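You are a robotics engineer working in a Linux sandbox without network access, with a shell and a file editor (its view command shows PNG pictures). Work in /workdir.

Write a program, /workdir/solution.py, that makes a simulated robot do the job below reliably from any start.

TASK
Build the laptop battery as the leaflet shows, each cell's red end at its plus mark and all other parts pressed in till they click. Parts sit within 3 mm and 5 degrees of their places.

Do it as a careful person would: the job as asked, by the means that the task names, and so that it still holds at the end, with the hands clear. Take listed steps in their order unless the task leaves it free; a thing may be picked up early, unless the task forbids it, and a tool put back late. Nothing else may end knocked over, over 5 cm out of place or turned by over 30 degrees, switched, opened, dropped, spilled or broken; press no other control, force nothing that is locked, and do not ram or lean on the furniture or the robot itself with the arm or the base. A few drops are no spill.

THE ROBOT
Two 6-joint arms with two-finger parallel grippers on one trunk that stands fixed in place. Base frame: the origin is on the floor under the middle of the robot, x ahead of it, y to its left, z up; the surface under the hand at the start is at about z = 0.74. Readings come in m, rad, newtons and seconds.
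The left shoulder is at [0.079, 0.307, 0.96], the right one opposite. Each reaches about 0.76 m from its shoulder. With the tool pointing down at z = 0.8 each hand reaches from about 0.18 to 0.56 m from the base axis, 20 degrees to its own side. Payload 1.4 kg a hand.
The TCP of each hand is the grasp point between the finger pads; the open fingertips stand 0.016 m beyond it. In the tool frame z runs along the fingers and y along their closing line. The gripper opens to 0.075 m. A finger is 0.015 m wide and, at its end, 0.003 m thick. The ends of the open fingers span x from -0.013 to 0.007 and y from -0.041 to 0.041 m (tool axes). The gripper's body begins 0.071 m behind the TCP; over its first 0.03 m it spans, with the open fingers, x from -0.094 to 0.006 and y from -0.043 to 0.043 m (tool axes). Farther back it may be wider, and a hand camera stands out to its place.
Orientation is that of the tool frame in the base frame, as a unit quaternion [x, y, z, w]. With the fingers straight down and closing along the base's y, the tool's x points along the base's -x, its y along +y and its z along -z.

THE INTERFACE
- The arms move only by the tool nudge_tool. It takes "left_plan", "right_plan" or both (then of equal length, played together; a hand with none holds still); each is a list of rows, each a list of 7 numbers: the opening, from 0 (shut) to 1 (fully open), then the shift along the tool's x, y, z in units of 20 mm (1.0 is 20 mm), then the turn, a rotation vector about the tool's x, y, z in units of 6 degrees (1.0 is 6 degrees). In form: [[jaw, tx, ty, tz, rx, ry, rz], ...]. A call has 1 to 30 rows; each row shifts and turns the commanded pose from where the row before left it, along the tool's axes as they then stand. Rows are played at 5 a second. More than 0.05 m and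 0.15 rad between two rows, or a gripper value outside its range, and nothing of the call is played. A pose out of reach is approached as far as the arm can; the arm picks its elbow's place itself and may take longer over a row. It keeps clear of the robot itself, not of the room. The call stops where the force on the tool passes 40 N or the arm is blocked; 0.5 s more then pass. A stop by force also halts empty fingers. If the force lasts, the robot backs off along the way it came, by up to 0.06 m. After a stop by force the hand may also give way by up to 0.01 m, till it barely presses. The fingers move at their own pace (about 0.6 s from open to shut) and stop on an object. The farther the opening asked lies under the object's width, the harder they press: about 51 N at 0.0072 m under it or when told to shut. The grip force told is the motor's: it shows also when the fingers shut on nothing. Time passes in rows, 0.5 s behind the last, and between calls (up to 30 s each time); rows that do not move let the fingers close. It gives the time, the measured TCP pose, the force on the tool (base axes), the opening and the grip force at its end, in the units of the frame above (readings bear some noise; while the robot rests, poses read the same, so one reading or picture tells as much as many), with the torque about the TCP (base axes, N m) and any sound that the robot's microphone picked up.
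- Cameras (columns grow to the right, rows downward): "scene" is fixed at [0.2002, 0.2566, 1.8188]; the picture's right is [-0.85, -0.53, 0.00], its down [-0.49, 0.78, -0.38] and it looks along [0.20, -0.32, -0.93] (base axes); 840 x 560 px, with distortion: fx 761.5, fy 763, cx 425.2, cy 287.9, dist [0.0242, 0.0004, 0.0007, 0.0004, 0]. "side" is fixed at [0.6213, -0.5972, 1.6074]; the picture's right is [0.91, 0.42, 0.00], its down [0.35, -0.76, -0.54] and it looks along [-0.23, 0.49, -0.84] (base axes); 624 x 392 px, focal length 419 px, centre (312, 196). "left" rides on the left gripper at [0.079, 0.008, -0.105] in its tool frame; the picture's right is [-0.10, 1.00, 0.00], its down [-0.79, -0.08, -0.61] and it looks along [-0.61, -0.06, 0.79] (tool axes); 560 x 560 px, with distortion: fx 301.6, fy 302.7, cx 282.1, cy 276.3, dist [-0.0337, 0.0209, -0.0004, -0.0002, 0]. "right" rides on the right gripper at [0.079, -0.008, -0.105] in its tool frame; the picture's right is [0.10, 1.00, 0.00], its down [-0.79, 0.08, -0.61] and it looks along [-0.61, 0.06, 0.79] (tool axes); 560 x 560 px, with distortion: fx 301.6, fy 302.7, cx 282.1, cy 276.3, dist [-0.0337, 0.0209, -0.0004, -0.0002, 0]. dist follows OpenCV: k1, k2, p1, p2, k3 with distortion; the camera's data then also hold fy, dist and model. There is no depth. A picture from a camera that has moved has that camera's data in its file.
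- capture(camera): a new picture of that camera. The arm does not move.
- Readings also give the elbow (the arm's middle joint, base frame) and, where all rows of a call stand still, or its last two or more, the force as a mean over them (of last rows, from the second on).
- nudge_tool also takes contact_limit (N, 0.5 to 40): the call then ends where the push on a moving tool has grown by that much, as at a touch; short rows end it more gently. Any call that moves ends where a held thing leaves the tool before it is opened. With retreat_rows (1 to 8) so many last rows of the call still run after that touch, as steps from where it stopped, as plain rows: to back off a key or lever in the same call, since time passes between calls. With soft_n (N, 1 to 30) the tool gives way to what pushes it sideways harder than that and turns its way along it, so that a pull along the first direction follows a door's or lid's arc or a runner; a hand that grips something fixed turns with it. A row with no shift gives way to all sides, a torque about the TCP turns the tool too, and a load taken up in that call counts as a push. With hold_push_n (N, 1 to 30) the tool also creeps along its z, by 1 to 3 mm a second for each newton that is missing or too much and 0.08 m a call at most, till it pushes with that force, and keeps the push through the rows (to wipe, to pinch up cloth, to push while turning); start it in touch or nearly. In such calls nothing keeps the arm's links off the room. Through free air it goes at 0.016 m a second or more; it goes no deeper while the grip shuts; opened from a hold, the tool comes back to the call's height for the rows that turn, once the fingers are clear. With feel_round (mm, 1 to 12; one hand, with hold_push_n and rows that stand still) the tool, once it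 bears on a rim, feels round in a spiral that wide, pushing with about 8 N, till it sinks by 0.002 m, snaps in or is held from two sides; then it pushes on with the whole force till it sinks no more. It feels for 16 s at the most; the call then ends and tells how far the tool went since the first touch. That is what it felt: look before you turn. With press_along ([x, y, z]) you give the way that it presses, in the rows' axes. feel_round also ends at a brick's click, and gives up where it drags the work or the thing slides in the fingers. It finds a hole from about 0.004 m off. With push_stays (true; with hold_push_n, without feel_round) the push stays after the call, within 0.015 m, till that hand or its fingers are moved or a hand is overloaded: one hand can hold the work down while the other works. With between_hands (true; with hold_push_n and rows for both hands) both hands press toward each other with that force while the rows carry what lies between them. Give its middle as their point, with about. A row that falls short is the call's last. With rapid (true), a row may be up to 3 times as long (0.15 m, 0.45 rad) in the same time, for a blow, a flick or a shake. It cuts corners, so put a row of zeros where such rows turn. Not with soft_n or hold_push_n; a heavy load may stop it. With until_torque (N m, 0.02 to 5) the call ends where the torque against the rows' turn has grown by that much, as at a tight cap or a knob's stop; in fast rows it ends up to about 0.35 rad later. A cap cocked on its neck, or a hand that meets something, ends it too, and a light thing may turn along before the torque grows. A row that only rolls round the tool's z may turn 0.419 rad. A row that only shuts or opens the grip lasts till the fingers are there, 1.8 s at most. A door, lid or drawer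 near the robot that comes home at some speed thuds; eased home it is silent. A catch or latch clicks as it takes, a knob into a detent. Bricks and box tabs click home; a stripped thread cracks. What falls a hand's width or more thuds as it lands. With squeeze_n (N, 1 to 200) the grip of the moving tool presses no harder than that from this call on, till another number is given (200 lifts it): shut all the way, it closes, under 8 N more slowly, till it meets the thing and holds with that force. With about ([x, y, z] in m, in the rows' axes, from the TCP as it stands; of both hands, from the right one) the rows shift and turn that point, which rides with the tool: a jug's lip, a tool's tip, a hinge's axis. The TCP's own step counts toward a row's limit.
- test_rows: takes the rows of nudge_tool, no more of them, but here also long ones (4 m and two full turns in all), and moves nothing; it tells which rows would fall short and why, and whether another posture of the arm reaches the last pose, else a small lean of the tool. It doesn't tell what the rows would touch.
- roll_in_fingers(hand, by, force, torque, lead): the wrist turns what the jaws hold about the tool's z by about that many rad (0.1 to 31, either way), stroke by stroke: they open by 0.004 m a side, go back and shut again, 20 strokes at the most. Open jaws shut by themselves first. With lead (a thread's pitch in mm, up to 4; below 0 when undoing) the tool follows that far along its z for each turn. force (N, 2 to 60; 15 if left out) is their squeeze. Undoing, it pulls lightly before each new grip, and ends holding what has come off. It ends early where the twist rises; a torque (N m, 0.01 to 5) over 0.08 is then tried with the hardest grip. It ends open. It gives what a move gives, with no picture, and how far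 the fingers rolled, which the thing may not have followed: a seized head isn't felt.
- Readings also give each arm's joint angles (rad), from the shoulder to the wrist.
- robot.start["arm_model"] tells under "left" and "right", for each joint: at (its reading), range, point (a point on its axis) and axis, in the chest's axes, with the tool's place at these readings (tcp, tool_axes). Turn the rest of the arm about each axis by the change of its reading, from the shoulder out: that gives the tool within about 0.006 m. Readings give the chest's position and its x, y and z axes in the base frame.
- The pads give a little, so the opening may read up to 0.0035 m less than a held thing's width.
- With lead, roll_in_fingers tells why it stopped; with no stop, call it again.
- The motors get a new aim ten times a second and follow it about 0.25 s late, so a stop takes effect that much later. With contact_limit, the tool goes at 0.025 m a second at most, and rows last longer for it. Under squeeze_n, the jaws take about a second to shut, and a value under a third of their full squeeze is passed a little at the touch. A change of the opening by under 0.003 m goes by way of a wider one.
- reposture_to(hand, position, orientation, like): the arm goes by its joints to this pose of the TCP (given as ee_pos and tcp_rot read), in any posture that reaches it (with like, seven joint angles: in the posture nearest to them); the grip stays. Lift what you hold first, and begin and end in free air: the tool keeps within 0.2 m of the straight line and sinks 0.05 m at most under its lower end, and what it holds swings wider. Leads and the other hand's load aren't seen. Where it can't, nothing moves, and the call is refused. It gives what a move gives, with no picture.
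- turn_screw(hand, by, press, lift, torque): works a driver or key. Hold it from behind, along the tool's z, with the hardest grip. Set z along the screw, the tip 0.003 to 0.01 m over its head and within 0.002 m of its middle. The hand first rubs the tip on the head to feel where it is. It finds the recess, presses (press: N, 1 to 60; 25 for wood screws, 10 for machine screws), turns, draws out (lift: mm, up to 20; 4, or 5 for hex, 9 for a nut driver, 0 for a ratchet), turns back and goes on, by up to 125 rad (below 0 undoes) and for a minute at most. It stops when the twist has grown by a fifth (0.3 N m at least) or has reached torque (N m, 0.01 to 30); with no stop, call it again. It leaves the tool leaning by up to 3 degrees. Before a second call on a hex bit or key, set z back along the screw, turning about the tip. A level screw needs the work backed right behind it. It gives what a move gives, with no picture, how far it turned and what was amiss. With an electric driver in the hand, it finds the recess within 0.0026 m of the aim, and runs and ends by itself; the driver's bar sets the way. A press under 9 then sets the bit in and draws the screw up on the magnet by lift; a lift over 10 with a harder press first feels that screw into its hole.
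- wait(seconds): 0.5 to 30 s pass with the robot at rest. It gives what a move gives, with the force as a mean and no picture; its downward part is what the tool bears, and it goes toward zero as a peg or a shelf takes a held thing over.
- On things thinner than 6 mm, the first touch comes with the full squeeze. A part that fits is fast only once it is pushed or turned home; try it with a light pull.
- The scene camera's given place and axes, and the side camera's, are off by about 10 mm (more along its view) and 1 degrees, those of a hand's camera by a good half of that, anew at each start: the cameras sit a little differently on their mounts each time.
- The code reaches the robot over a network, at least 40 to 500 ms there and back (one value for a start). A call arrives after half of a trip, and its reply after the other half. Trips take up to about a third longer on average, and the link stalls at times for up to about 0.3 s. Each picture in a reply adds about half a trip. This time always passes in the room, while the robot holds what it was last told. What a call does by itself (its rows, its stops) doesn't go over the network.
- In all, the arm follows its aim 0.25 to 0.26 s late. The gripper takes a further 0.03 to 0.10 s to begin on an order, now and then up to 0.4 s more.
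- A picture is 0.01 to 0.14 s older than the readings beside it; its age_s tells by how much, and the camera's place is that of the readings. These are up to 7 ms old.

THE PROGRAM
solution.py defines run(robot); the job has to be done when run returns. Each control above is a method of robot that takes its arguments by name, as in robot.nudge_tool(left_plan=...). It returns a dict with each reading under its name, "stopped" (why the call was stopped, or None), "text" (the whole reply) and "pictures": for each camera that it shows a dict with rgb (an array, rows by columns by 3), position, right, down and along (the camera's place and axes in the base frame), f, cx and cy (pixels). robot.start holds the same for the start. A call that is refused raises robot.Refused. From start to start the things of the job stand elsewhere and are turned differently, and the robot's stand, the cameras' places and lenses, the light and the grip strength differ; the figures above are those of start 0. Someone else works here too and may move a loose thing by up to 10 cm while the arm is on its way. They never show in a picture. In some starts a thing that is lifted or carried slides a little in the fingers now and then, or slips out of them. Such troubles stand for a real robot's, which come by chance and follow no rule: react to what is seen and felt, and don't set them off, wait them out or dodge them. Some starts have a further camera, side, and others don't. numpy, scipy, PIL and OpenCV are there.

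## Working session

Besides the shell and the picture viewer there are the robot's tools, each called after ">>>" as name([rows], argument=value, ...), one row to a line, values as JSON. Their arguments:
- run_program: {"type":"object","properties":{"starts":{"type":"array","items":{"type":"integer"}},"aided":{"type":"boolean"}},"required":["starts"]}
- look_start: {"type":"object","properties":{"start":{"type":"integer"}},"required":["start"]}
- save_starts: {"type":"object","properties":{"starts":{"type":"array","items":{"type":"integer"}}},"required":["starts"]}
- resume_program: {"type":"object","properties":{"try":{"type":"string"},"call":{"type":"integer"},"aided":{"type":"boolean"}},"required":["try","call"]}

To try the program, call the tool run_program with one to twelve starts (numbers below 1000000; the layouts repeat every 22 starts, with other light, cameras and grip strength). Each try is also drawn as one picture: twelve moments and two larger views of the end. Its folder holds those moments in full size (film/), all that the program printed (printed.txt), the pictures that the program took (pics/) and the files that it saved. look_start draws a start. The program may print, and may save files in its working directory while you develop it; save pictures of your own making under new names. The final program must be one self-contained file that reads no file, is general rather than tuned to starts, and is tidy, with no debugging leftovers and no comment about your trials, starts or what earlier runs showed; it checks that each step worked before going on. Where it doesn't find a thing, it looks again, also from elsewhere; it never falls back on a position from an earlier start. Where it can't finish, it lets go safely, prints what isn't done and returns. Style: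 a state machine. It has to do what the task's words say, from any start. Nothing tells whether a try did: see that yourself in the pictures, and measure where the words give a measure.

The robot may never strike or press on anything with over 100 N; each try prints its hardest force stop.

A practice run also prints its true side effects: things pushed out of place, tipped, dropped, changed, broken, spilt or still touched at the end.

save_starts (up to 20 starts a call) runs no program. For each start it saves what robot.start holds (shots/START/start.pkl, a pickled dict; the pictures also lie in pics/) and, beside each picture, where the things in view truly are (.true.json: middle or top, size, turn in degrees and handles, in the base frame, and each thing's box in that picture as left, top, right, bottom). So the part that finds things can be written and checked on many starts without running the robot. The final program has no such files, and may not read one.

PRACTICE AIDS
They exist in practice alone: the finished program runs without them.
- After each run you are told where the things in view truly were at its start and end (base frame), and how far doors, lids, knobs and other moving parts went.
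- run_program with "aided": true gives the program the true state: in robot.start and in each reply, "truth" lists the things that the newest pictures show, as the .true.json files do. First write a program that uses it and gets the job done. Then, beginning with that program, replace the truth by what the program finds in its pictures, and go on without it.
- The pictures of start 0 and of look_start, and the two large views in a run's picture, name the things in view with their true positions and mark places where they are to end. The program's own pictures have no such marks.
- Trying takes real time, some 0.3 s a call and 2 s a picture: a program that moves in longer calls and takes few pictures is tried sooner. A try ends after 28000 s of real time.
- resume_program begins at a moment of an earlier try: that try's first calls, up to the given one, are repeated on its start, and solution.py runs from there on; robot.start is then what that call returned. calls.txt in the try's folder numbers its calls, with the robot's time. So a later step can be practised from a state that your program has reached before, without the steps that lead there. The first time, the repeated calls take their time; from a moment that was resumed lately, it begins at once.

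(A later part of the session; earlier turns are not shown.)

```bash
cd /workdir; cat src/h_arm.py; cat wrap.py; cat build.py
```

```text
class Friction:
    """How far the joints rest from their aims: a Kalman filter.

    For each joint an offset and a friction, both with a part that goes with the load; and a shift of the
    whole aim that wanders with the way commanded."""

    GUESS = np.array([[0, -1, -1.5, -0.5, 0, 0], [0, -0.1, 0, 0, 0, 0], [3.8, 6, 5.8, 6.3, 4.8, 5], [0, 1.05, 0.5, 0, 0, 0]]) * 1e-3
    PRIOR = np.array([[1, 2, 2, 1.5, 1, 1], [0, 0.3, 0.3, 1, 1, 0], [1, 2, 2, 1.5, 1, 1], [0, 0.3, 0.3, 1, 1, 0]]) * 1e-3
    SCATTER = np.array([1.0, 2.8, 2.0, 1.4, 2.0, 2.2]) * 1e-3
    WANDER, RANGE = 1.3 * MM, 25 * MM

    def __init__(self, calibration):
        self.kin, self.load = calibration.kin, calibration.load
        self.x = np.r_[self.GUESS.ravel(), np.zeros(3)]
        self.P = np.diag(np.r_[self.PRIOR.ravel(), [self.WANDER] * 3] ** 2)

    def slope(self, q, way):
        load = self.load(q)
        return np.hstack([np.diag(f) for f in (np.ones(6), load, way, way * abs(load))]
                         + [-np.linalg.inv(self.kin.jacobian(q))[:, :3]])

    def lead(self, q, way):
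        return self.slope(q, way) @ self.x

    def travel(self, distance):
        keep = np.r_[np.ones(24), [math.exp(-distance / self.RANGE)] * 3]
        self.x *= keep
        self.P = self.P * np.outer(keep, keep) + np.diag(1 - keep ** 2) * self.WANDER ** 2

    def learn(self, q, aim, way):
        """Take in where the joints came to rest; way is 0 for those that were not drawn along."""
        k = way != 0
        H = self.slope(q, way)[k]
        S = H @ self.P @ H.T + np.diag(self.SCATTER[k] ** 2)
        miss = (aim - q)[k] - H @ self.x
        if k.any() and miss @ np.linalg.solve(S, miss) < 30:
            gain = self.P @ H.T @ np.linalg.inv(S)
            self.x += gain @ miss
            self.P -= gain @ S @ gain.T


# ---------------------------------------------------------------- the arms

class Jolt(Exception):
    """A move was stopped by the robot, or could not be made."""


class Ear:
    """Counts the parts that were heard to snap in and to pop loose."""

    def __init__(self):
        self.snaps = self.pops = 0

    def hear(self, reply):
        heard = reply.get("heard") or ""
        self.snaps, self.pops = self.snaps + heard.count("snap"), self.pops + heard.count("pop")

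    @property
    def fast(self):
        return self.snaps - self.pops


class Arm:
    """One arm. Its poses are true poses of the tool; calibration and friction turn them into rows."""

    STIFFNESS = np.array([80.0, 80.0, 80.0, 12.0, 12.0, 12.0])

    def __init__(self, robot, hand, estimate, ear):
        start = robot.start
        self.robot, self.hand, self.ear = robot, hand, ear
        self.kin = Kinematics(start["arm_model"][hand], pose(np.array(start["chest axes"]).T, start["chest position"]))
        self.calibration = Calibration(self.kin, estimate)
        self.friction = Friction(self.calibration)
        self.told_mount = inv(self.kin.tool) @ View(start["pictures"][hand]).told
        self.mount, self.balance = self.told_mount, np.ones(3)
        self.q, self.side, self.way = self.kin.at.copy(), np.zeros(6), np.zeros(6)
        self.command = self.kin.tool.copy()
        self.jaw, self.opening = 1.0, start[hand + "_opening"]
        self.force = np.zeros(3)

    @property
    def pose(self):
        return self.calibration.true_pose(self.q, self.side)

    def room(self, T):
        """How far (rad) the joints are from their limits at each of a stack of poses."""
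        q = self.kin.solve(self.calibration.as_read(T))
        return np.minimum(self.kin.room(q - self.calibration.x[2]), q[..., 2] - self.kin.low[2] + 0.05)

    def within_reach(self, T):
        """T, drawn toward the arm's base as far as it must be."""
        inward = unit((self.kin.base - T[:3, 3]) * [1, 1, 0])
        poses = shifted(T, np.arange(0, 0.12, 0.005)[:, None] * inward)
        return poses[np.minimum(self.room(poses), 0.05).argmax()]

    def _take(self, q):
        self.side = np.clip(self.side + (q - self.q) / 0.003, -1, 1)
        self.q = q

    def _read(self, reply):
        """Take in a reply; place, orientation and joint angles together give finer angles than each alone."""
        q = np.array(reply[self.hand + "_joint angles"])[Kinematics.JOINTS]
        T = self.kin.forward(q)
        turn = Rotation.from_quat(reply[self.hand + "_tcp_rot"]).as_matrix() @ T[:3, :3].T
        weights = 1 / np.array([0.04 * MM] * 3 + [0.0007] * 3)
        J = self.kin.jacobian(q) * weights[:, None]
        miss = np.r_[reply[self.hand + "_ee_pos"] - T[:3, 3], rotvec(turn)] * weights
        self._take(q + np.linalg.solve(J.T @ J + np.eye(6) / 0.0004 ** 2, J.T @ miss))
        self.opening, self.force = reply[self.hand + "_opening"], np.array(reply[self.hand + "_force"])
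        self.ear.hear(reply)

    def look(self):
        reply = self.robot.capture(camera=self.hand)
        self.ear.hear(reply)
        view = View(reply["pictures"][self.hand], self.balance)
        self._take(self.kin.inverse(view.told @ inv(self.told_mount)))
        view.T, view.hidden = self.pose @ self.mount, gripper_mask(view, self.mount, self.opening)
        return view

    def _rows_to(self, aim):
        """Rows from the present command to these joint angles; the straighter the elbow, the shorter they are."""
        start, goal, rows = self.command, self.kin.forward(aim), []
        distance, angle = gap(start, goal)
        elbows = self.kin.solve(start)[2], aim[2]
        bend = max(min(elbows) - self.kin.straight, 0.15)
        count = math.ceil(max(distance / min(0.045, 0.06 * bend), angle / 0.14, abs(elbows[1] - elbows[0]) / (0.16 * bend), 0.5))
        for k in range(count):
            T = blend(start, goal, (k + 1) / count)
            T[:3, 3] = np.round(T[:3, 3], 4)
            step = untwist(inv(self.command) @ T)
            rows.append([self.jaw] + (step[:3] / 0.02).tolist() + (step[3:] / (6 * DEGREE)).tolist())
            self.command = T
        self.friction.travel(distance)
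        return rows

    def _send(self, rows, **options):
        """Play rows; false if they were cut short only because a thing that was let go stayed behind."""
        for first in range(0, len(rows), 30):
            reply = self.robot.nudge_tool(**{self.hand + "_plan": rows[first:first + 30]}, **options)
            self._read(reply)
            if reply["stopped"]:
                self.let_be()
                if self.jaw > 0 and "left the tool" in reply["stopped"]:
                    return False
                raise Jolt(reply["stopped"])
        return True

    def let_be(self):
        """Set the command to where the tool is."""
        T = self.kin.forward(self.q)
        T[:3, 3] = np.round(T[:3, 3], 4)
        self._read(self.robot.reposture_to(hand=self.hand, position=T[:3, 3].tolist(),
                                           orientation=Rotation.from_matrix(T[:3, :3]).as_quat().tolist()))
        self.command, self.way = T, np.zeros(6)

    def play(self, goals, pushes=None):
        """Pass through these joint readings, leading each joint by its friction; pushes are forces to exert there.

        False if the arm ends far from the last of them."""
        start, at, rows = self.q, self.q, []
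        drawn, turned = np.zeros(6), self.q
        for k, q in enumerate(goals):
            moves = abs(q - at) > 0.0007
            turned = np.where(moves & (np.sign(q - at) != drawn), at, turned)
            drawn, at = np.where(moves, np.sign(q - at), drawn), np.where(moves, q, at)
            self.way = np.where(drawn != 0, drawn, 0.6 * self.way)
            aim = q + self.friction.lead(q, self.way)
            if pushes is not None:
                aim += self.kin.jacobian(q)[:3].T @ pushes[k] / self.STIFFNESS
            rows += self._rows_to(np.clip(aim, self.kin.low + 0.01, self.kin.high - 0.01))
        if not self._send(rows + [[self.jaw] + [0.0] * 6] * (1 + (abs(goals[-1] - start).max() > 0.15))):
            return False
        distance, angle = gap(self.kin.forward(self.q), self.kin.forward(goals[-1]))
        if distance > 0.02 or angle > 0.08:
            say("  astray", distance * 1e3, angle * 57.3, self.q[2])
            self.let_be()
            return False
        if pushes is None:
            self.friction.learn(self.q, self.kin.inverse(self.command), drawn * ((self.q - turned) * drawn > 0.002))
        return True

    def joints(self, poses):
        """The joint readings along a way of true poses."""
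        if self.room(np.array(poses)).min() < -0.04:
            raise Jolt("out of reach")
        q, side, out = self.q, self.side, []
        for T in poses:
            side = np.clip(side + (self.calibration.readings(T, side) - q) / 0.003, -1, 1)
            q = self.calibration.readings(T, side)
            out.append(q)
        return out

    def line(self, T, step=0.008, push=None):
        """A straight move that eases out; with push, it ends exerting that force and may meet things."""
        for _ in range(2):
            start = self.pose
            distance, angle = gap(start, T)
            count = math.ceil(max(distance / step, angle / 0.08)) + 1
            shares = [min(1.0, (k + 1) / max(count - 0.6, 1)) for k in range(count)]
            pushes = None if push is None else [np.zeros(3)] * (count - 1) + [np.asarray(push, float)]
            if self.play(self.joints([blend(start, T, s) for s in shares]), pushes) or push is not None:
                return
        raise Jolt("the arm does not get to its goal")

    def swing(self, T, step=0.035):
        """A move by the joints that eases in and out."""
        goal = self.joints([T])[0]
        distance, angle = gap(self.pose, T)
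        count = math.ceil(max(distance / step, angle / 0.12, abs(goal - self.q).max() / 0.12)) + 2
        speeds = np.minimum(np.minimum(np.arange(1, count + 1) / 2, np.arange(count, 0, -1) ** 2 / 6), 1)
        if not self.play([self.q + s * (goal - self.q) for s in np.cumsum(speeds) / speeds.sum()]):
            self.line(T, 0.015)

    def settle(self, T, allowed, point=(0.0, 0.0, TIP), tries=4):
        """Bring a point of the tool to its place at T, within the allowed shifts and turns (base axes).

        The wrist alone is finer than the whole arm, so it is used where it will do."""
        for attempt in range(tries + 1):
            now = self.pose
            miss = np.r_[apply(T, point) - apply(now, point), rotvec(T[:3, :3] @ now[:3, :3].T)] / allowed
            if abs(miss).max() < 1 or attempt == tries:
                return abs(miss).max() < 1
            J = carry(pose(None, now[:3, 3] - apply(now, point))) @ self.kin.jacobian(self.q) / allowed[:, None]
            step = np.r_[np.zeros(3), np.linalg.lstsq(J[:, 3:], miss, rcond=None)[0]]
            if abs(miss - J @ step).max() > 0.9:
                step = np.linalg.solve(J, miss)
            self.play([self.q + step])

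    def set_opening(self, opening, squeeze=200):
        self.jaw = float(np.clip(opening / FULL_OPENING, 0, 1))
        self._send([[self.jaw] + [0.0] * 6] * 2, squeeze_n=squeeze)
exec(open('/workdir/dev.py').read())
import os,traceback
STOP=eval(open('/workdir/opts.txt').read())
class Stop(Exception): pass
class P(pickle.Pickler):
    def persistent_id(s,o):
        if isinstance(o,Rec): return 'robot'
        if isinstance(o,Kind): return ('k',ALLK.index(o))
        if isinstance(o,Seat): return ('s',LEAFLET.index(o))
class U(pickle.Unpickler):
    def persistent_load(s,i): return s.robot if i=='robot' else ALLK[i[1]] if i[0]=='k' else LEAFLET[i[1]]
def loadjob(path,robot=None):
    import gzip
    u=U(gzip.open(path,'rb')); u.robot=robot; job=u.load()
    if not hasattr(job,'ear'):
        job.ear=Ear(); job.ear.snaps=sum(x.kind is not CELL for x in job.fitted); job.pops=0; job.table.clutter=job.table.mat&False
        for a in job.arms: a.ear=job.ear; a.kin.straight=a.kin.low[2]-0.12; a.kin.low[2]+=0.07
        for p in job.loose:
            if p.kind is TAB: p.pose=p.pose@pose(rot_z(np.pi/2))
    if not hasattr(job,'demand'): job.demand=1.0; job.mistaken=[]; job.failures=[]
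    if STOP.get('table'):
        job.table,loose=pickle.load(open(STOP['table'],'rb')); job.loose=[Part(ALLK[k],T) for k,T in loose if ALLK[k] in [x.kind for x in job.seats]]
    return job
def run(robot):
    import gzip
    robot=Rec(robot); log=open('log.txt','w'); t0=time.time(); S=type('S',(),{})(); S.view=None; S.heard=0; os.makedirs('o',exist_ok=True); os.makedirs('j',exist_ok=True)
    state='survey'
    if STOP.get('resume'):
        run_,n=STOP['resume']; f=glob.glob('/workdir/runs/%s*/j/%04d_*.pkl'%(run_,n))[-1]; job=loadjob(f,robot); state=f.split('/')[-1][5:-4]; robot.n=n
    else: job=Job(robot)
    def fmt(w):
        if isinstance(w,np.ndarray): return '['+' '.join('%.*f'%(1 if abs(w).max()>1.2 else 3,x) for x in w.ravel())+']'
        return '%.3g'%w if isinstance(w,(float,np.floating)) else str(w)
    def say(*words,view=None,shown=None,goal=None,job=None,pick=0,views=None,trouble=None,J=job):
        if isinstance(trouble,ValueError): traceback.print_exc(file=log); print('VALUEERROR')
        words=list(words); A=J.arm
        if view is not None:
            S.view=view
            if J.table is None: return
            words.append('pic%d'%robot.n)
            if STOP.get('truth') and J.seats:
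                k=J.seats[0].kind; c=A.pose[:2,3]
                words+=[(t['centre'],t['yaw'],t['tilt']) for t in robot.last.get('truth',[]) if k.name.split()[-1] in t['name'] and np.linalg.norm(np.array(t['centre'][:2])-c)<0.05]
        if shown is not None:
            im=overlay(S.view,shown+J.bodies(J.pick and J.pick.part),2); cv2.imwrite('o/%04d.jpg'%robot.n,im[100:900,160:960,::-1],[1,85])
        if goal is not None and J.hold is not None: words+=[mmdeg(inv(goal)@J.held_pose()),'F',A.force]
        if job is not None:
            words+=['call',robot.n,'real%.0f cpu%.0f'%(time.time()-t0,time.process_time()),len(J.fitted),J.seats[0].kind.name if J.seats else '']
            if words[1] in ('choose','carry','set_down','search','check','press','insert','grip'):
                with gzip.open('j/%04d_%s.pkl'%(robot.n,words[1]),'wb',1) as f: P(f).dump(J)
            if len(J.fitted)>=STOP.get('n',99) or time.time()-t0>STOP.get('time',1e9): raise Stop
        if pick:
            T=pick.part.pose@pick.grip; z=T[:3,2]; words+=[pick.arm.hand,pick.cost,'direct' if pick.direct else 'STAGED',pick.part.pose[:3,3],'yaw %.0f'%np.degrees(yaw_of(pick.part.pose)),'tilt %.0f'%np.degrees(np.arccos(min(1,-z[2]))),'toolyaw %.0f'%(np.degrees(np.arctan2(T[1,1],T[0,1]))-90),'open %.1f w %.1f'%(pick.opening*1e3,pick.width*1e3),'along %.0f'%(apply(pick.grip,[.001,0,.013])[0]*1e3)]
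        if views is not None:
            vs=[]
            for v in views:
                import copy; v=copy.copy(v); v.tone=v.tone.astype(np.float16); vs.append(v)
            if STOP.get('views'): pickle.dump(dict(views=vs,jig=J.jig.pose),open('survey.pkl','wb'))
        if robot.sounds: words+=['HEARD']+robot.sounds; robot.sounds=[]
        print(*map(fmt,words),file=log,flush=True)
    prog.say=say
    try: job.run(getattr(job,state))
    except Stop: print('dev stop')
    except Exception: traceback.print_exc(file=log); print(traceback.format_exc()[-300:])
    print('fitted',len(job.fitted),'calls',robot.n,'real %.0f'%(time.time()-t0))
import glob as _g, os as _o
_t=''.join(open(f).read() for f in sorted(_g.glob('/workdir/src/*.py')))
if not _o.path.exists('/workdir/prog.py') or open('/workdir/prog.py').read()!=_t:
    open('/workdir/prog.%d.tmp'%_o.getpid(),'w').write(_t); _o.replace('/workdir/prog.%d.tmp'%_o.getpid(),'/workdir/prog.py')
```

```bash
cd /workdir; cat runs/031_start3/log.txt | cut -c1-220 | grep -v "  look" | head -170
```

```text
STATE choose call 691 real0 cpu1 17 grey pad
  pick right 6.6 direct [0.217 0.013 0.744] yaw 177 tilt 12 toolyaw -3 open 23.2 w 11.2 along 0
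STATE approach call 691 real0 cpu1 17 grey pad
  locate 0.935 [-0.142 -0.965 0.308 -0.396 -0.654 0.582]
  share 0.99
STATE grip call 695 real6 cpu1 17 grey pad
  locate 0.203 [0.1 -0.4 1.3 0.5 -0.4 0.3]
  share 0.724
  gripped 0.0099 [0.787 0.170 1.042 0.178 0.222 -0.035]
  hold 0.837 [-0.265 0.002 -0.000 -0.000 -0.002 0.002] [120, 120]
STATE carry call 702 real11 cpu2 17 grey pad
  hold 0.8 [-0.395 -0.269 0.000 -0.000 -0.003 0.088] [113, 113]
STATE insert call 705 real15 cpu2 17 grey pad
  hold 0.867 [0.067 0.014 0.000 0.001 -0.002 0.018] [108, 111]
  settled [-0.0 -0.8 5.4 -0.2 -0.1 -0.2] F [0.800 0.100 -0.400]
  lowered [-0.7 0.9 1.4 0.3 0.2 -0.1] F [2.2 0.4 0.7] HEARD snap
STATE release call 712 real22 cpu3 17 grey pad
  opened
STATE check call 714 real24 cpu3 17 grey pad
  inspect 0.798 [-0.3 0.2 1.4 0.1 -1.0 0.2]
STATE press call 715 real25 cpu3 17 grey pad
  tap 6 [0.2 1.7 0.3]
  tap 11 [0.2 1.9 -0.3]
  tap 16 [-0.1 1.6 -2.0] HEARD pop
  tapped HEARD snap
STATE tick_off call 723 real31 cpu4 17 grey pad
STATE choose call 723 real31 cpu4 18 grey pad
  pick right 63 STAGED [0.673 -0.169 0.744] yaw 151 tilt 48 toolyaw 0 open 36.0 w 11.2 along 0
STATE approach call 723 real31 cpu4 18 grey pad
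  locate 0.881 [-0.7 -2.3 -0.9 -0.2 0.4 0.6]
  share 0.963
STATE grip call 727 real35 cpu4 18 grey pad
  locate 0.893 [-0.489 -0.458 0.227 -0.578 0.617 1.102]
  share 0.954
  gripped 0 [-2.3 0.0 0.0 -0.1 -0.7 0.1]
STATE search call 734 real39 cpu4 18 grey pad
  found grey pad [0.129 0.525 -0.151 0.000] [0.110 0.511 -0.150 1.000] [0.077 0.529 -0.203 0.000]
  found grey pad [0.132 0.516 -0.152 1.000] [0.119 0.514 -0.197 0.000]
  found grey pad [0.119 0.514 -0.197 0.000] [0.117 0.516 -0.152 1.000] [0.104 0.496 -0.121 1.000]
  found grey pad [0.148 0.369 -0.444 1.000] [0.138 0.511 -0.150 1.000] [0.117 0.509 -0.153 0.000]
  found grey pad [0.148 0.369 -0.444 1.000] [0.132 0.523 -0.151 1.000] [0.088 0.525 -0.153 0.000]
  found grey pad [0.219 0.328 -0.277 1.000] [0.199 0.325 -0.433 0.000] [0.181 0.523 -0.151 1.000]
  found grey pad [0.219 0.328 -0.277 1.000] [0.199 0.325 -0.433 0.000] [0.174 0.512 -0.152 1.000]
  found grey pad [0.219 0.328 -0.277 1.000] [0.201 0.523 -0.194 1.000] [0.199 0.325 -0.433 0.000]
  astray 22.6 4.42 0.572
  found grey pad [0.219 0.328 -0.277 1.000] [0.154 0.305 -0.417 1.000] [0.117 0.305 -0.414 0.000]
  found grey pad [0.111 0.527 0.345 1.000] [0.080 0.516 0.285 1.000] [0.044 0.417 0.245 1.000]
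  found grey pad [0.299 0.376 -0.293 0.000] [0.252 0.377 -0.285 1.000] [0.149 0.501 -0.202 1.000]
STATE choose call 762 real121 cpu49 18 grey pad
  pick right 123 STAGED [0.376 -0.293 0.746] yaw -48 tilt 48 toolyaw 42 open 32.0 w 20.0 along 0
STATE approach call 762 real122 cpu49 18 grey pad
  locate 0.00152 [0.2 0.3 1.0 -0.1 -2.5 -0.1]
STATE search call 766 real127 cpu50 18 grey pad
  found grey pad [0.205 0.384 -0.286 1.000] [0.198 0.322 -0.298 1.000] [0.175 0.320 -0.296 0.000]
  found grey pad [0.266 0.377 -0.277 0.000] [0.206 0.380 -0.277 1.000] [0.201 0.388 -0.290 1.000]
STATE choose call 774 real149 cpu61 18 grey pad
  pick
STATE search call 774 real149 cpu62 18 grey pad
  found grey pad [0.018 0.565 -0.142 1.000] [0.014 0.562 -0.126 0.000] [0.013 0.562 -0.145 0.000]
  found grey pad [0.265 0.369 0.244 1.000] [0.205 0.411 0.238 0.000] [0.125 0.367 0.239 0.000]
STATE choose call 781 real164 cpu67 18 grey pad
  pick left 2.13e-15 direct [0.369 0.244 0.744] yaw 3 tilt 0 toolyaw 3 open 23.2 w 11.2 along -0
STATE approach call 781 real165 cpu67 18 grey pad
  locate 0.0527 [21.0 1.2 0.3 -0.3 0.1 -3.9]
STATE search call 783 real168 cpu68 18 grey pad
  found grey pad [0.090 0.209 0.350 0.000] [0.081 0.507 0.243 1.000] [0.052 0.419 0.293 1.000]
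  found grey pad [0.121 0.507 0.243 1.000] [0.044 0.451 0.244 1.000] [0.044 0.508 0.291 1.000]
  found grey pad [0.090 0.209 0.350 0.000] [0.069 0.513 0.249 1.000] [0.067 0.422 0.294 1.000]
  found grey pad [0.082 0.513 0.249 1.000] [0.061 0.508 0.295 0.000] [0.047 0.510 0.293 1.000]
  found grey pad [0.072 0.508 0.248 1.000] [0.050 0.417 0.298 0.000] [0.033 0.333 0.243 0.000]
  found grey pad [0.186 0.581 0.326 1.000] [0.166 0.528 0.327 1.000] [0.161 0.277 0.255 1.000]
  found grey pad [0.176 0.275 0.256 0.000] [0.173 0.277 0.255 1.000] [0.094 0.318 0.342 1.000]
  found grey pad [0.122 0.318 0.342 1.000] [0.085 0.451 0.474 0.000] [0.068 0.511 0.338 1.000]
  found grey pad [0.112 0.515 0.249 1.000] [0.084 0.295 0.257 0.000] [0.057 0.460 0.295 1.000]
  found grey pad [0.106 0.296 0.258 1.000] [0.097 0.295 0.275 0.000] [0.084 0.322 0.344 0.000]
  found grey pad [0.139 0.293 -0.280 1.000] [0.126 0.335 0.237 0.000] [0.119 0.302 -0.305 1.000]
  found grey pad [0.139 0.293 -0.280 1.000] [0.126 0.335 0.237 0.000] [0.119 0.302 -0.305 1.000]
  found grey pad [0.126 0.335 0.237 0.000] [0.110 0.306 -0.296 1.000] [0.109 0.300 -0.270 1.000]
  found grey pad [0.204 0.442 -0.273 0.000] [0.200 0.393 -0.350 0.000] [0.198 0.385 -0.348 1.000]
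  found grey pad [0.233 0.395 -0.406 0.000] [0.191 0.305 -0.264 0.000] [0.179 0.399 -0.407 1.000]
  found grey pad [0.233 0.395 -0.406 0.000] [0.179 0.399 -0.407 1.000] [0.164 0.389 -0.275 1.000]
  found grey pad [0.234 0.499 -0.199 0.000] [0.214 0.396 -0.406 0.000] [0.182 0.404 -0.411 1.000]
STATE choose call 820 real304 cpu144 18 grey pad
  pick
STATE search call 820 real305 cpu144 18 grey pad
  found grey pad [0.061 0.428 0.312 0.000] [0.033 0.410 0.313 1.000] [0.027 0.477 0.310 0.000]
  found grey pad [0.093 0.457 0.265 0.000] [0.062 0.451 0.246 1.000] [0.061 0.428 0.312 0.000]
  found grey pad [0.093 0.457 0.265 0.000] [0.062 0.451 0.246 1.000] [0.061 0.428 0.312 0.000]
  found grey pad [0.199 0.376 0.243 0.000] [0.162 0.335 0.236 0.000] [0.111 0.336 0.244 1.000]
STATE choose call 831 real336 cpu158 18 grey pad
  pick left 111 STAGED [0.376 0.243 0.746] yaw 180 tilt 42 toolyaw 81 open 34.3 w 20.0 along -0
STATE approach call 831 real336 cpu158 18 grey pad
  locate 0.057 [-0.5 -0.1 3.6 0.0 -0.9 0.0]
STATE search call 834 real342 cpu159 18 grey pad
  found grey pad [0.092 0.512 0.287 1.000] [0.057 0.419 0.293 1.000] [0.054 0.441 0.333 0.000]
  found grey pad [0.092 0.512 0.287 1.000] [0.076 0.507 0.243 1.000]
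  found grey pad [0.088 0.507 0.243 1.000] [0.075 0.506 0.239 0.000] [0.061 0.510 0.293 1.000]
  found grey pad [0.139 0.280 0.291 1.000] [0.069 0.508 0.295 0.000] [0.064 0.510 0.293 1.000]
  found grey pad [0.116 0.510 0.293 1.000] [0.056 0.460 0.288 1.000] [0.046 0.330 0.264 0.000]
  found grey pad [0.209 0.701 0.341 1.000] [0.099 0.524 0.349 1.000] [0.057 0.702 0.339 0.000]
STATE choose call 849 real392 cpu189 18 grey pad
  pick left 91 STAGED [0.701 0.341 0.744] yaw 178 tilt 48 toolyaw -31 open 30.0 w 11.2 along 0
STATE approach call 849 real392 cpu189 18 grey pad
  locate 0.0706 [-18.7 33.3 -1.1 -0.1 -0.6 -8.8]
STATE search call 853 real398 cpu189 18 grey pad
  found grey pad [0.208 0.512 0.249 1.000] [0.207 0.513 0.251 0.000] [0.113 0.726 0.335 0.000]
STATE choose call 858 real407 cpu194 18 grey pad
  pick left 3.62e-07 direct [0.512 0.249 0.748] yaw 88 tilt 0 toolyaw -92 open 23.2 w 11.2 along -0
STATE approach call 858 real407 cpu194 18 grey pad
  locate 0.233 [3.1 -2.2 -0.2 0.1 -0.0 0.9]
STATE search call 860 real411 cpu194 18 grey pad
  found grey pad [0.064 0.460 0.385 1.000] [0.052 0.292 0.282 1.000] [0.052 0.514 0.290 0.000]
  found grey pad [0.075 0.424 0.474 1.000] [0.046 0.514 0.290 0.000] [0.046 0.291 0.248 1.000]
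  found grey pad [0.104 0.346 -0.027 1.000] [0.075 0.424 0.474 1.000] [0.046 0.514 0.290 0.000]
  found grey pad [0.133 0.291 0.297 1.000] [0.104 0.346 -0.027 1.000] [0.057 0.294 0.299 0.000]
  found grey pad [0.132 0.292 0.297 1.000] [0.103 0.506 0.337 0.000] [0.066 0.332 0.246 1.000]
  found grey pad [0.164 0.318 0.246 1.000] [0.132 0.292 0.297 1.000] [0.089 0.545 0.344 0.000]
  found grey pad [0.132 0.292 0.297 1.000] [0.081 0.507 0.294 0.000] [0.064 0.293 0.299 0.000]
  found grey pad [0.154 0.279 0.293 1.000] [0.114 0.275 0.294 0.000] [0.057 0.321 0.485 1.000]
  found grey pad [0.154 0.279 0.293 1.000] [0.114 0.275 0.294 0.000] [0.072 0.558 0.343 0.000]
  found grey pad [0.154 0.279 0.293 1.000] [0.139 0.580 0.342 0.000] [0.114 0.275 0.294 0.000]
  found grey pad [0.241 0.515 -0.153 1.000] [0.154 0.279 0.293 1.000] [0.151 0.382 -0.370 1.000]
STATE choose call 885 real511 cpu246 18 grey pad
  pick right 13.3 direct [0.515 -0.153 0.748] yaw -179 tilt 24 toolyaw 1 open 23.2 w 11.2 along -0
STATE approach call 885 real512 cpu247 18 grey pad
  locate 0.235 [-0.3 0.9 0.1 -0.2 0.3 -1.9]
STATE search call 889 real520 cpu247 18 grey pad
  found grey pad [0.262 0.745 -0.131 1.000] [0.153 0.499 -0.197 0.000] [0.150 0.495 -0.190 1.000]
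STATE choose call 893 real528 cpu251 18 grey pad
  pick
STATE search call 893 real528 cpu251 18 grey pad
  found grey pad [0.055 0.427 0.324 1.000] [0.051 0.464 0.322 1.000] [0.036 0.410 0.311 0.000]
  found grey pad [0.154 0.332 0.245 1.000] [0.119 0.279 0.247 1.000] [0.097 0.333 0.242 0.000]
  found grey pad [0.221 0.373 -0.369 1.000] [0.168 0.394 -0.279 0.000] [0.154 0.332 0.245 1.000]
STATE choose call 902 real556 cpu264 18 grey pad
  pick right 65.2 direct [0.373 -0.369 0.744] yaw -96 tilt 24 toolyaw -96 open 23.2 w 11.2 along 0
STATE approach call 902 real557 cpu265 18 grey pad
  astray 30.8 6.62 1.94
  astray 32.8 6.75 1.93
  JOLT Jolt('the arm does not get to its goal')
STATE recover call 908 real566 cpu265 18 grey pad
STATE choose call 909 real567 cpu265 18 grey pad
  pick right 65.2 direct [0.373 -0.369 0.744] yaw -96 tilt 24 toolyaw 84 open 23.2 w 11.2 along -0
STATE approach call 909 real568 cpu267 18 grey pad
  locate 0.164 [-15.4 2.9 -0.2 -0.4 0.2 -9.6]
STATE search call 914 real575 cpu267 18 grey pad
  found grey pad [0.289 0.378 -0.297 1.000] [0.199 0.389 -0.300 0.000] [0.177 0.311 -0.292 0.000]
STATE choose call 921 real588 cpu274 18 grey pad
  pick right 71.4 direct [0.378 -0.297 0.744] yaw 155 tilt 24 toolyaw -30 open 25.4 w 11.2 along 0
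STATE approach call 921 real589 cpu275 18 grey pad
  locate 0.065 [-5.8 -2.9 0.5 -0.3 0.0 -7.5]
STATE search call 925 real595 cpu275 18 grey pad
  found grey pad [0.436 0.412 -0.396 0.000] [0.295 0.411 -0.398 1.000] [0.267 0.394 -0.288 1.000]
STATE choose call 929 real605 cpu280 18 grey pad
  pick
STATE search call 929 real605 cpu280 18 grey pad
  found grey pad [0.118 0.217 -0.059 1.000] [0.110 0.220 -0.065 0.000] [0.031 0.457 0.310 0.000]
  found grey pad [0.130 0.332 0.245 1.000] [0.118 0.217 -0.059 1.000] [0.110 0.220 -0.065 0.000]
  found grey pad [0.176 0.401 -0.389 1.000] [0.130 0.332 0.245 1.000] [0.103 0.295 0.248 1.000]
  found grey pad [0.176 0.401 -0.389 1.000] [0.092 0.519 0.345 1.000] [0.088 0.290 0.243 0.000]
  found grey pad [0.176 0.401 -0.389 1.000] [0.126 0.512 -0.198 1.000] [0.096 0.524 0.345 1.000]
  found grey pad [0.176 0.401 -0.389 1.000] [0.126 0.512 -0.198 1.000] [0.096 0.524 0.345 1.000]
  found grey pad [0.096 0.524 0.345 1.000] [0.084 0.293 -0.280 1.000] [0.071 0.546 0.330 1.000]
  found grey pad [0.093 0.293 -0.277 0.000] [0.084 0.293 -0.280 1.000] [0.052 0.515 0.284 0.000]
  found grey pad [0.121 0.300 -0.269 0.000] [0.104 0.294 -0.278 1.000] [0.052 0.515 0.284 0.000]
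  found grey pad [0.121 0.300 -0.269 0.000] [0.104 0.294 -0.278 1.000] [0.079 0.377 0.297 0.000]
  found grey pad [0.227 0.338 -0.384 0.000] [0.203 0.339 -0.371 1.000] [0.168 0.321 -0.267 0.000]
STATE choose call 956 real699 cpu325 18 grey pad
  pick right 124 STAGED [0.338 -0.384 0.746] yaw -89 tilt 48 toolyaw 6 open 34.3 w 20.0 along -0
STATE approach call 956 real700 cpu325 18 grey pad
```

View /workdir/runs/031_start3/film.png

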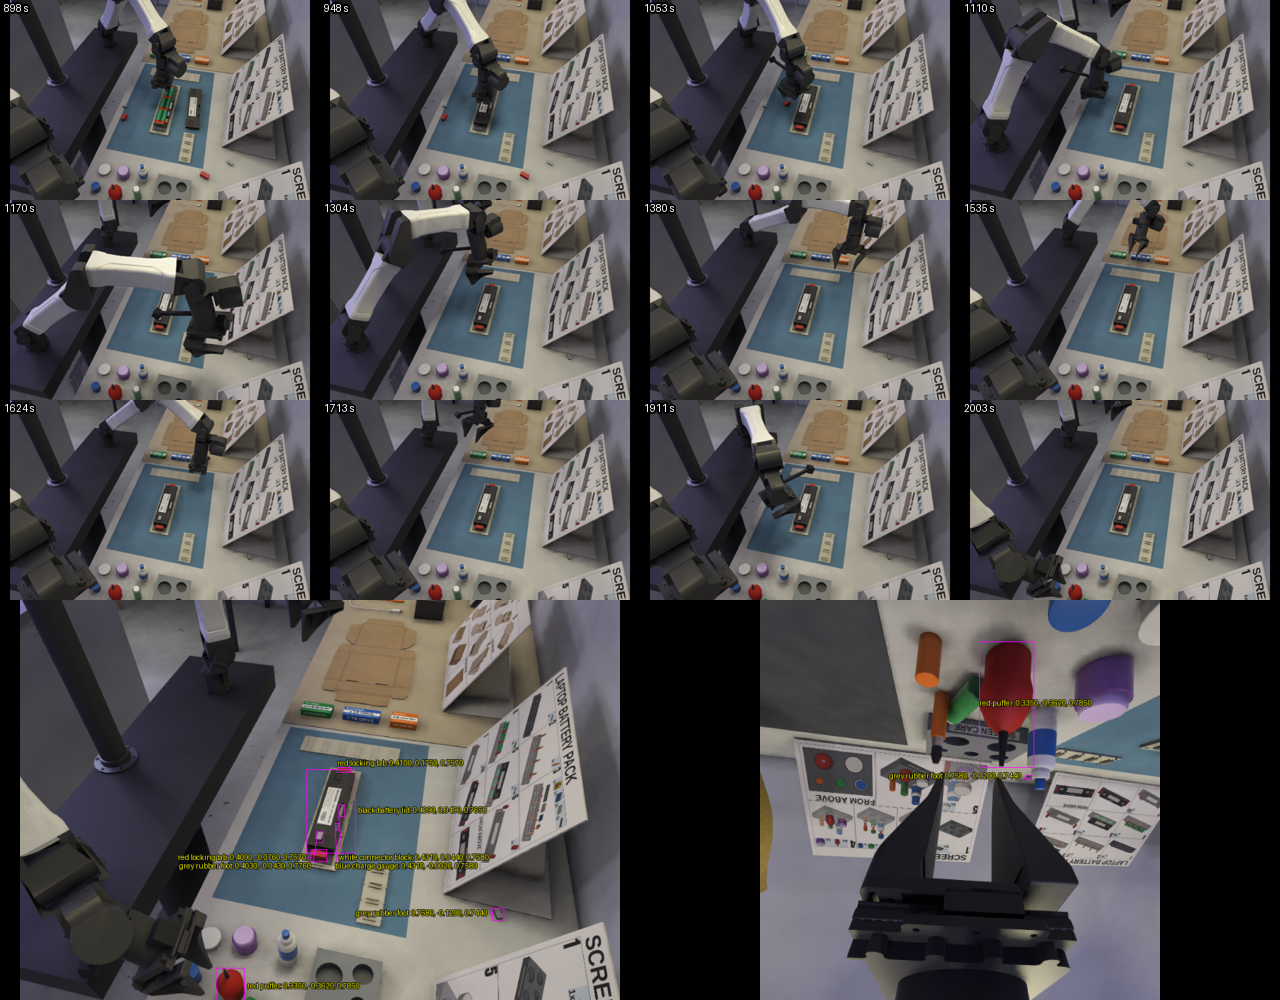

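```bash
cd /workdir; cat pics.py ov.py; ls runs/031_start3/o | head -20; sed -n 30,50p runs/031_start3/calls.txt | cut -c1-200; grep -n "pic7[23]" runs/031_start3/log.txt | cut -c1-200
```

```text
"pics.py run from to [scale]: contact sheet of captured pictures"
exec(open('dev.py').read())
ims=[]; sc=float(sys.argv[4]) if len(sys.argv)>4 else 0.59
for i,(n,kw,r) in enumerate(records(sys.argv[1])):
    if i>int(sys.argv[3]): break
    if n=='capture' and int(sys.argv[2])<=i:
        im=cv2.resize(r['pictures'][kw['camera']]['rgb'][:430],None,fx=sc,fy=sc,interpolation=cv2.INTER_AREA); cv2.putText(im,'%d %s'%(i,kw['camera']),(5,15),0,0.5,(255,255,0),2); ims.append(im)
print(len(ims)); sheet(ims[:16],1330//ims[0].shape[1])
import sys,cv2,glob,numpy as np
run=sys.argv[1]; nums=sys.argv[2:]; ims=[]; S=int(__import__('os').environ.get('S',440))
for n in nums:
    f=glob.glob('/workdir/runs/%s*/o/%04d.jpg'%(run,int(n)))[0]; im=cv2.imread(f); 
    c=__import__('os').environ.get('C')
    if c: x0,y0,w=map(int,c.split(',')); im=im[y0:y0+w,x0:x0+w]
    im=cv2.resize(im,(S,S),interpolation=cv2.INTER_AREA); cv2.putText(im,n,(5,18),0,0.6,(0,255,255),2); ims.append(im)
cols=min(len(ims),1330//S)
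while len(ims)%cols: ims.append(ims[0]*0)
cv2.imwrite('/workdir/v/a.png',np.vstack([np.hstack(ims[i:i+cols]) for i in range(0,len(ims),cols)]))
0695.jpg
0697.jpg
0702.jpg
0705.jpg
0707.jpg
0715.jpg
0727.jpg
0729.jpg
0766.jpg
0783.jpg
0834.jpg
0853.jpg
0860.jpg
0889.jpg
0914.jpg
0925.jpg
30 52.9 s capture
31 55.0 s nudge_tool
32 55.2 s capture
33 57.4 s nudge_tool
34 57.5 s capture
35 60.3 s nudge_tool
36 61.6 s nudge_tool
37 61.7 s capture
38 63.1 s nudge_tool
39 66.0 s nudge_tool
40 66.1 s capture
41 68.2 s nudge_tool
42 68.3 s capture
43 70.4 s nudge_tool
44 70.5 s capture
45 73.4 s nudge_tool
46 77.3 s nudge_tool
47 77.4 s capture
48 80.4 s nudge_tool
49 80.5 s capture
50 85.8 s nudge_tool
36:  look 0 0 [-0.988 0.102 0.205] pic727
40:  look 0 0 [-0.988 0.101 0.206] pic729
45:  look 0 0 [-0.988 0.100 0.206] pic736
46:  look 0 0 [-0.988 0.100 0.206] pic738
```

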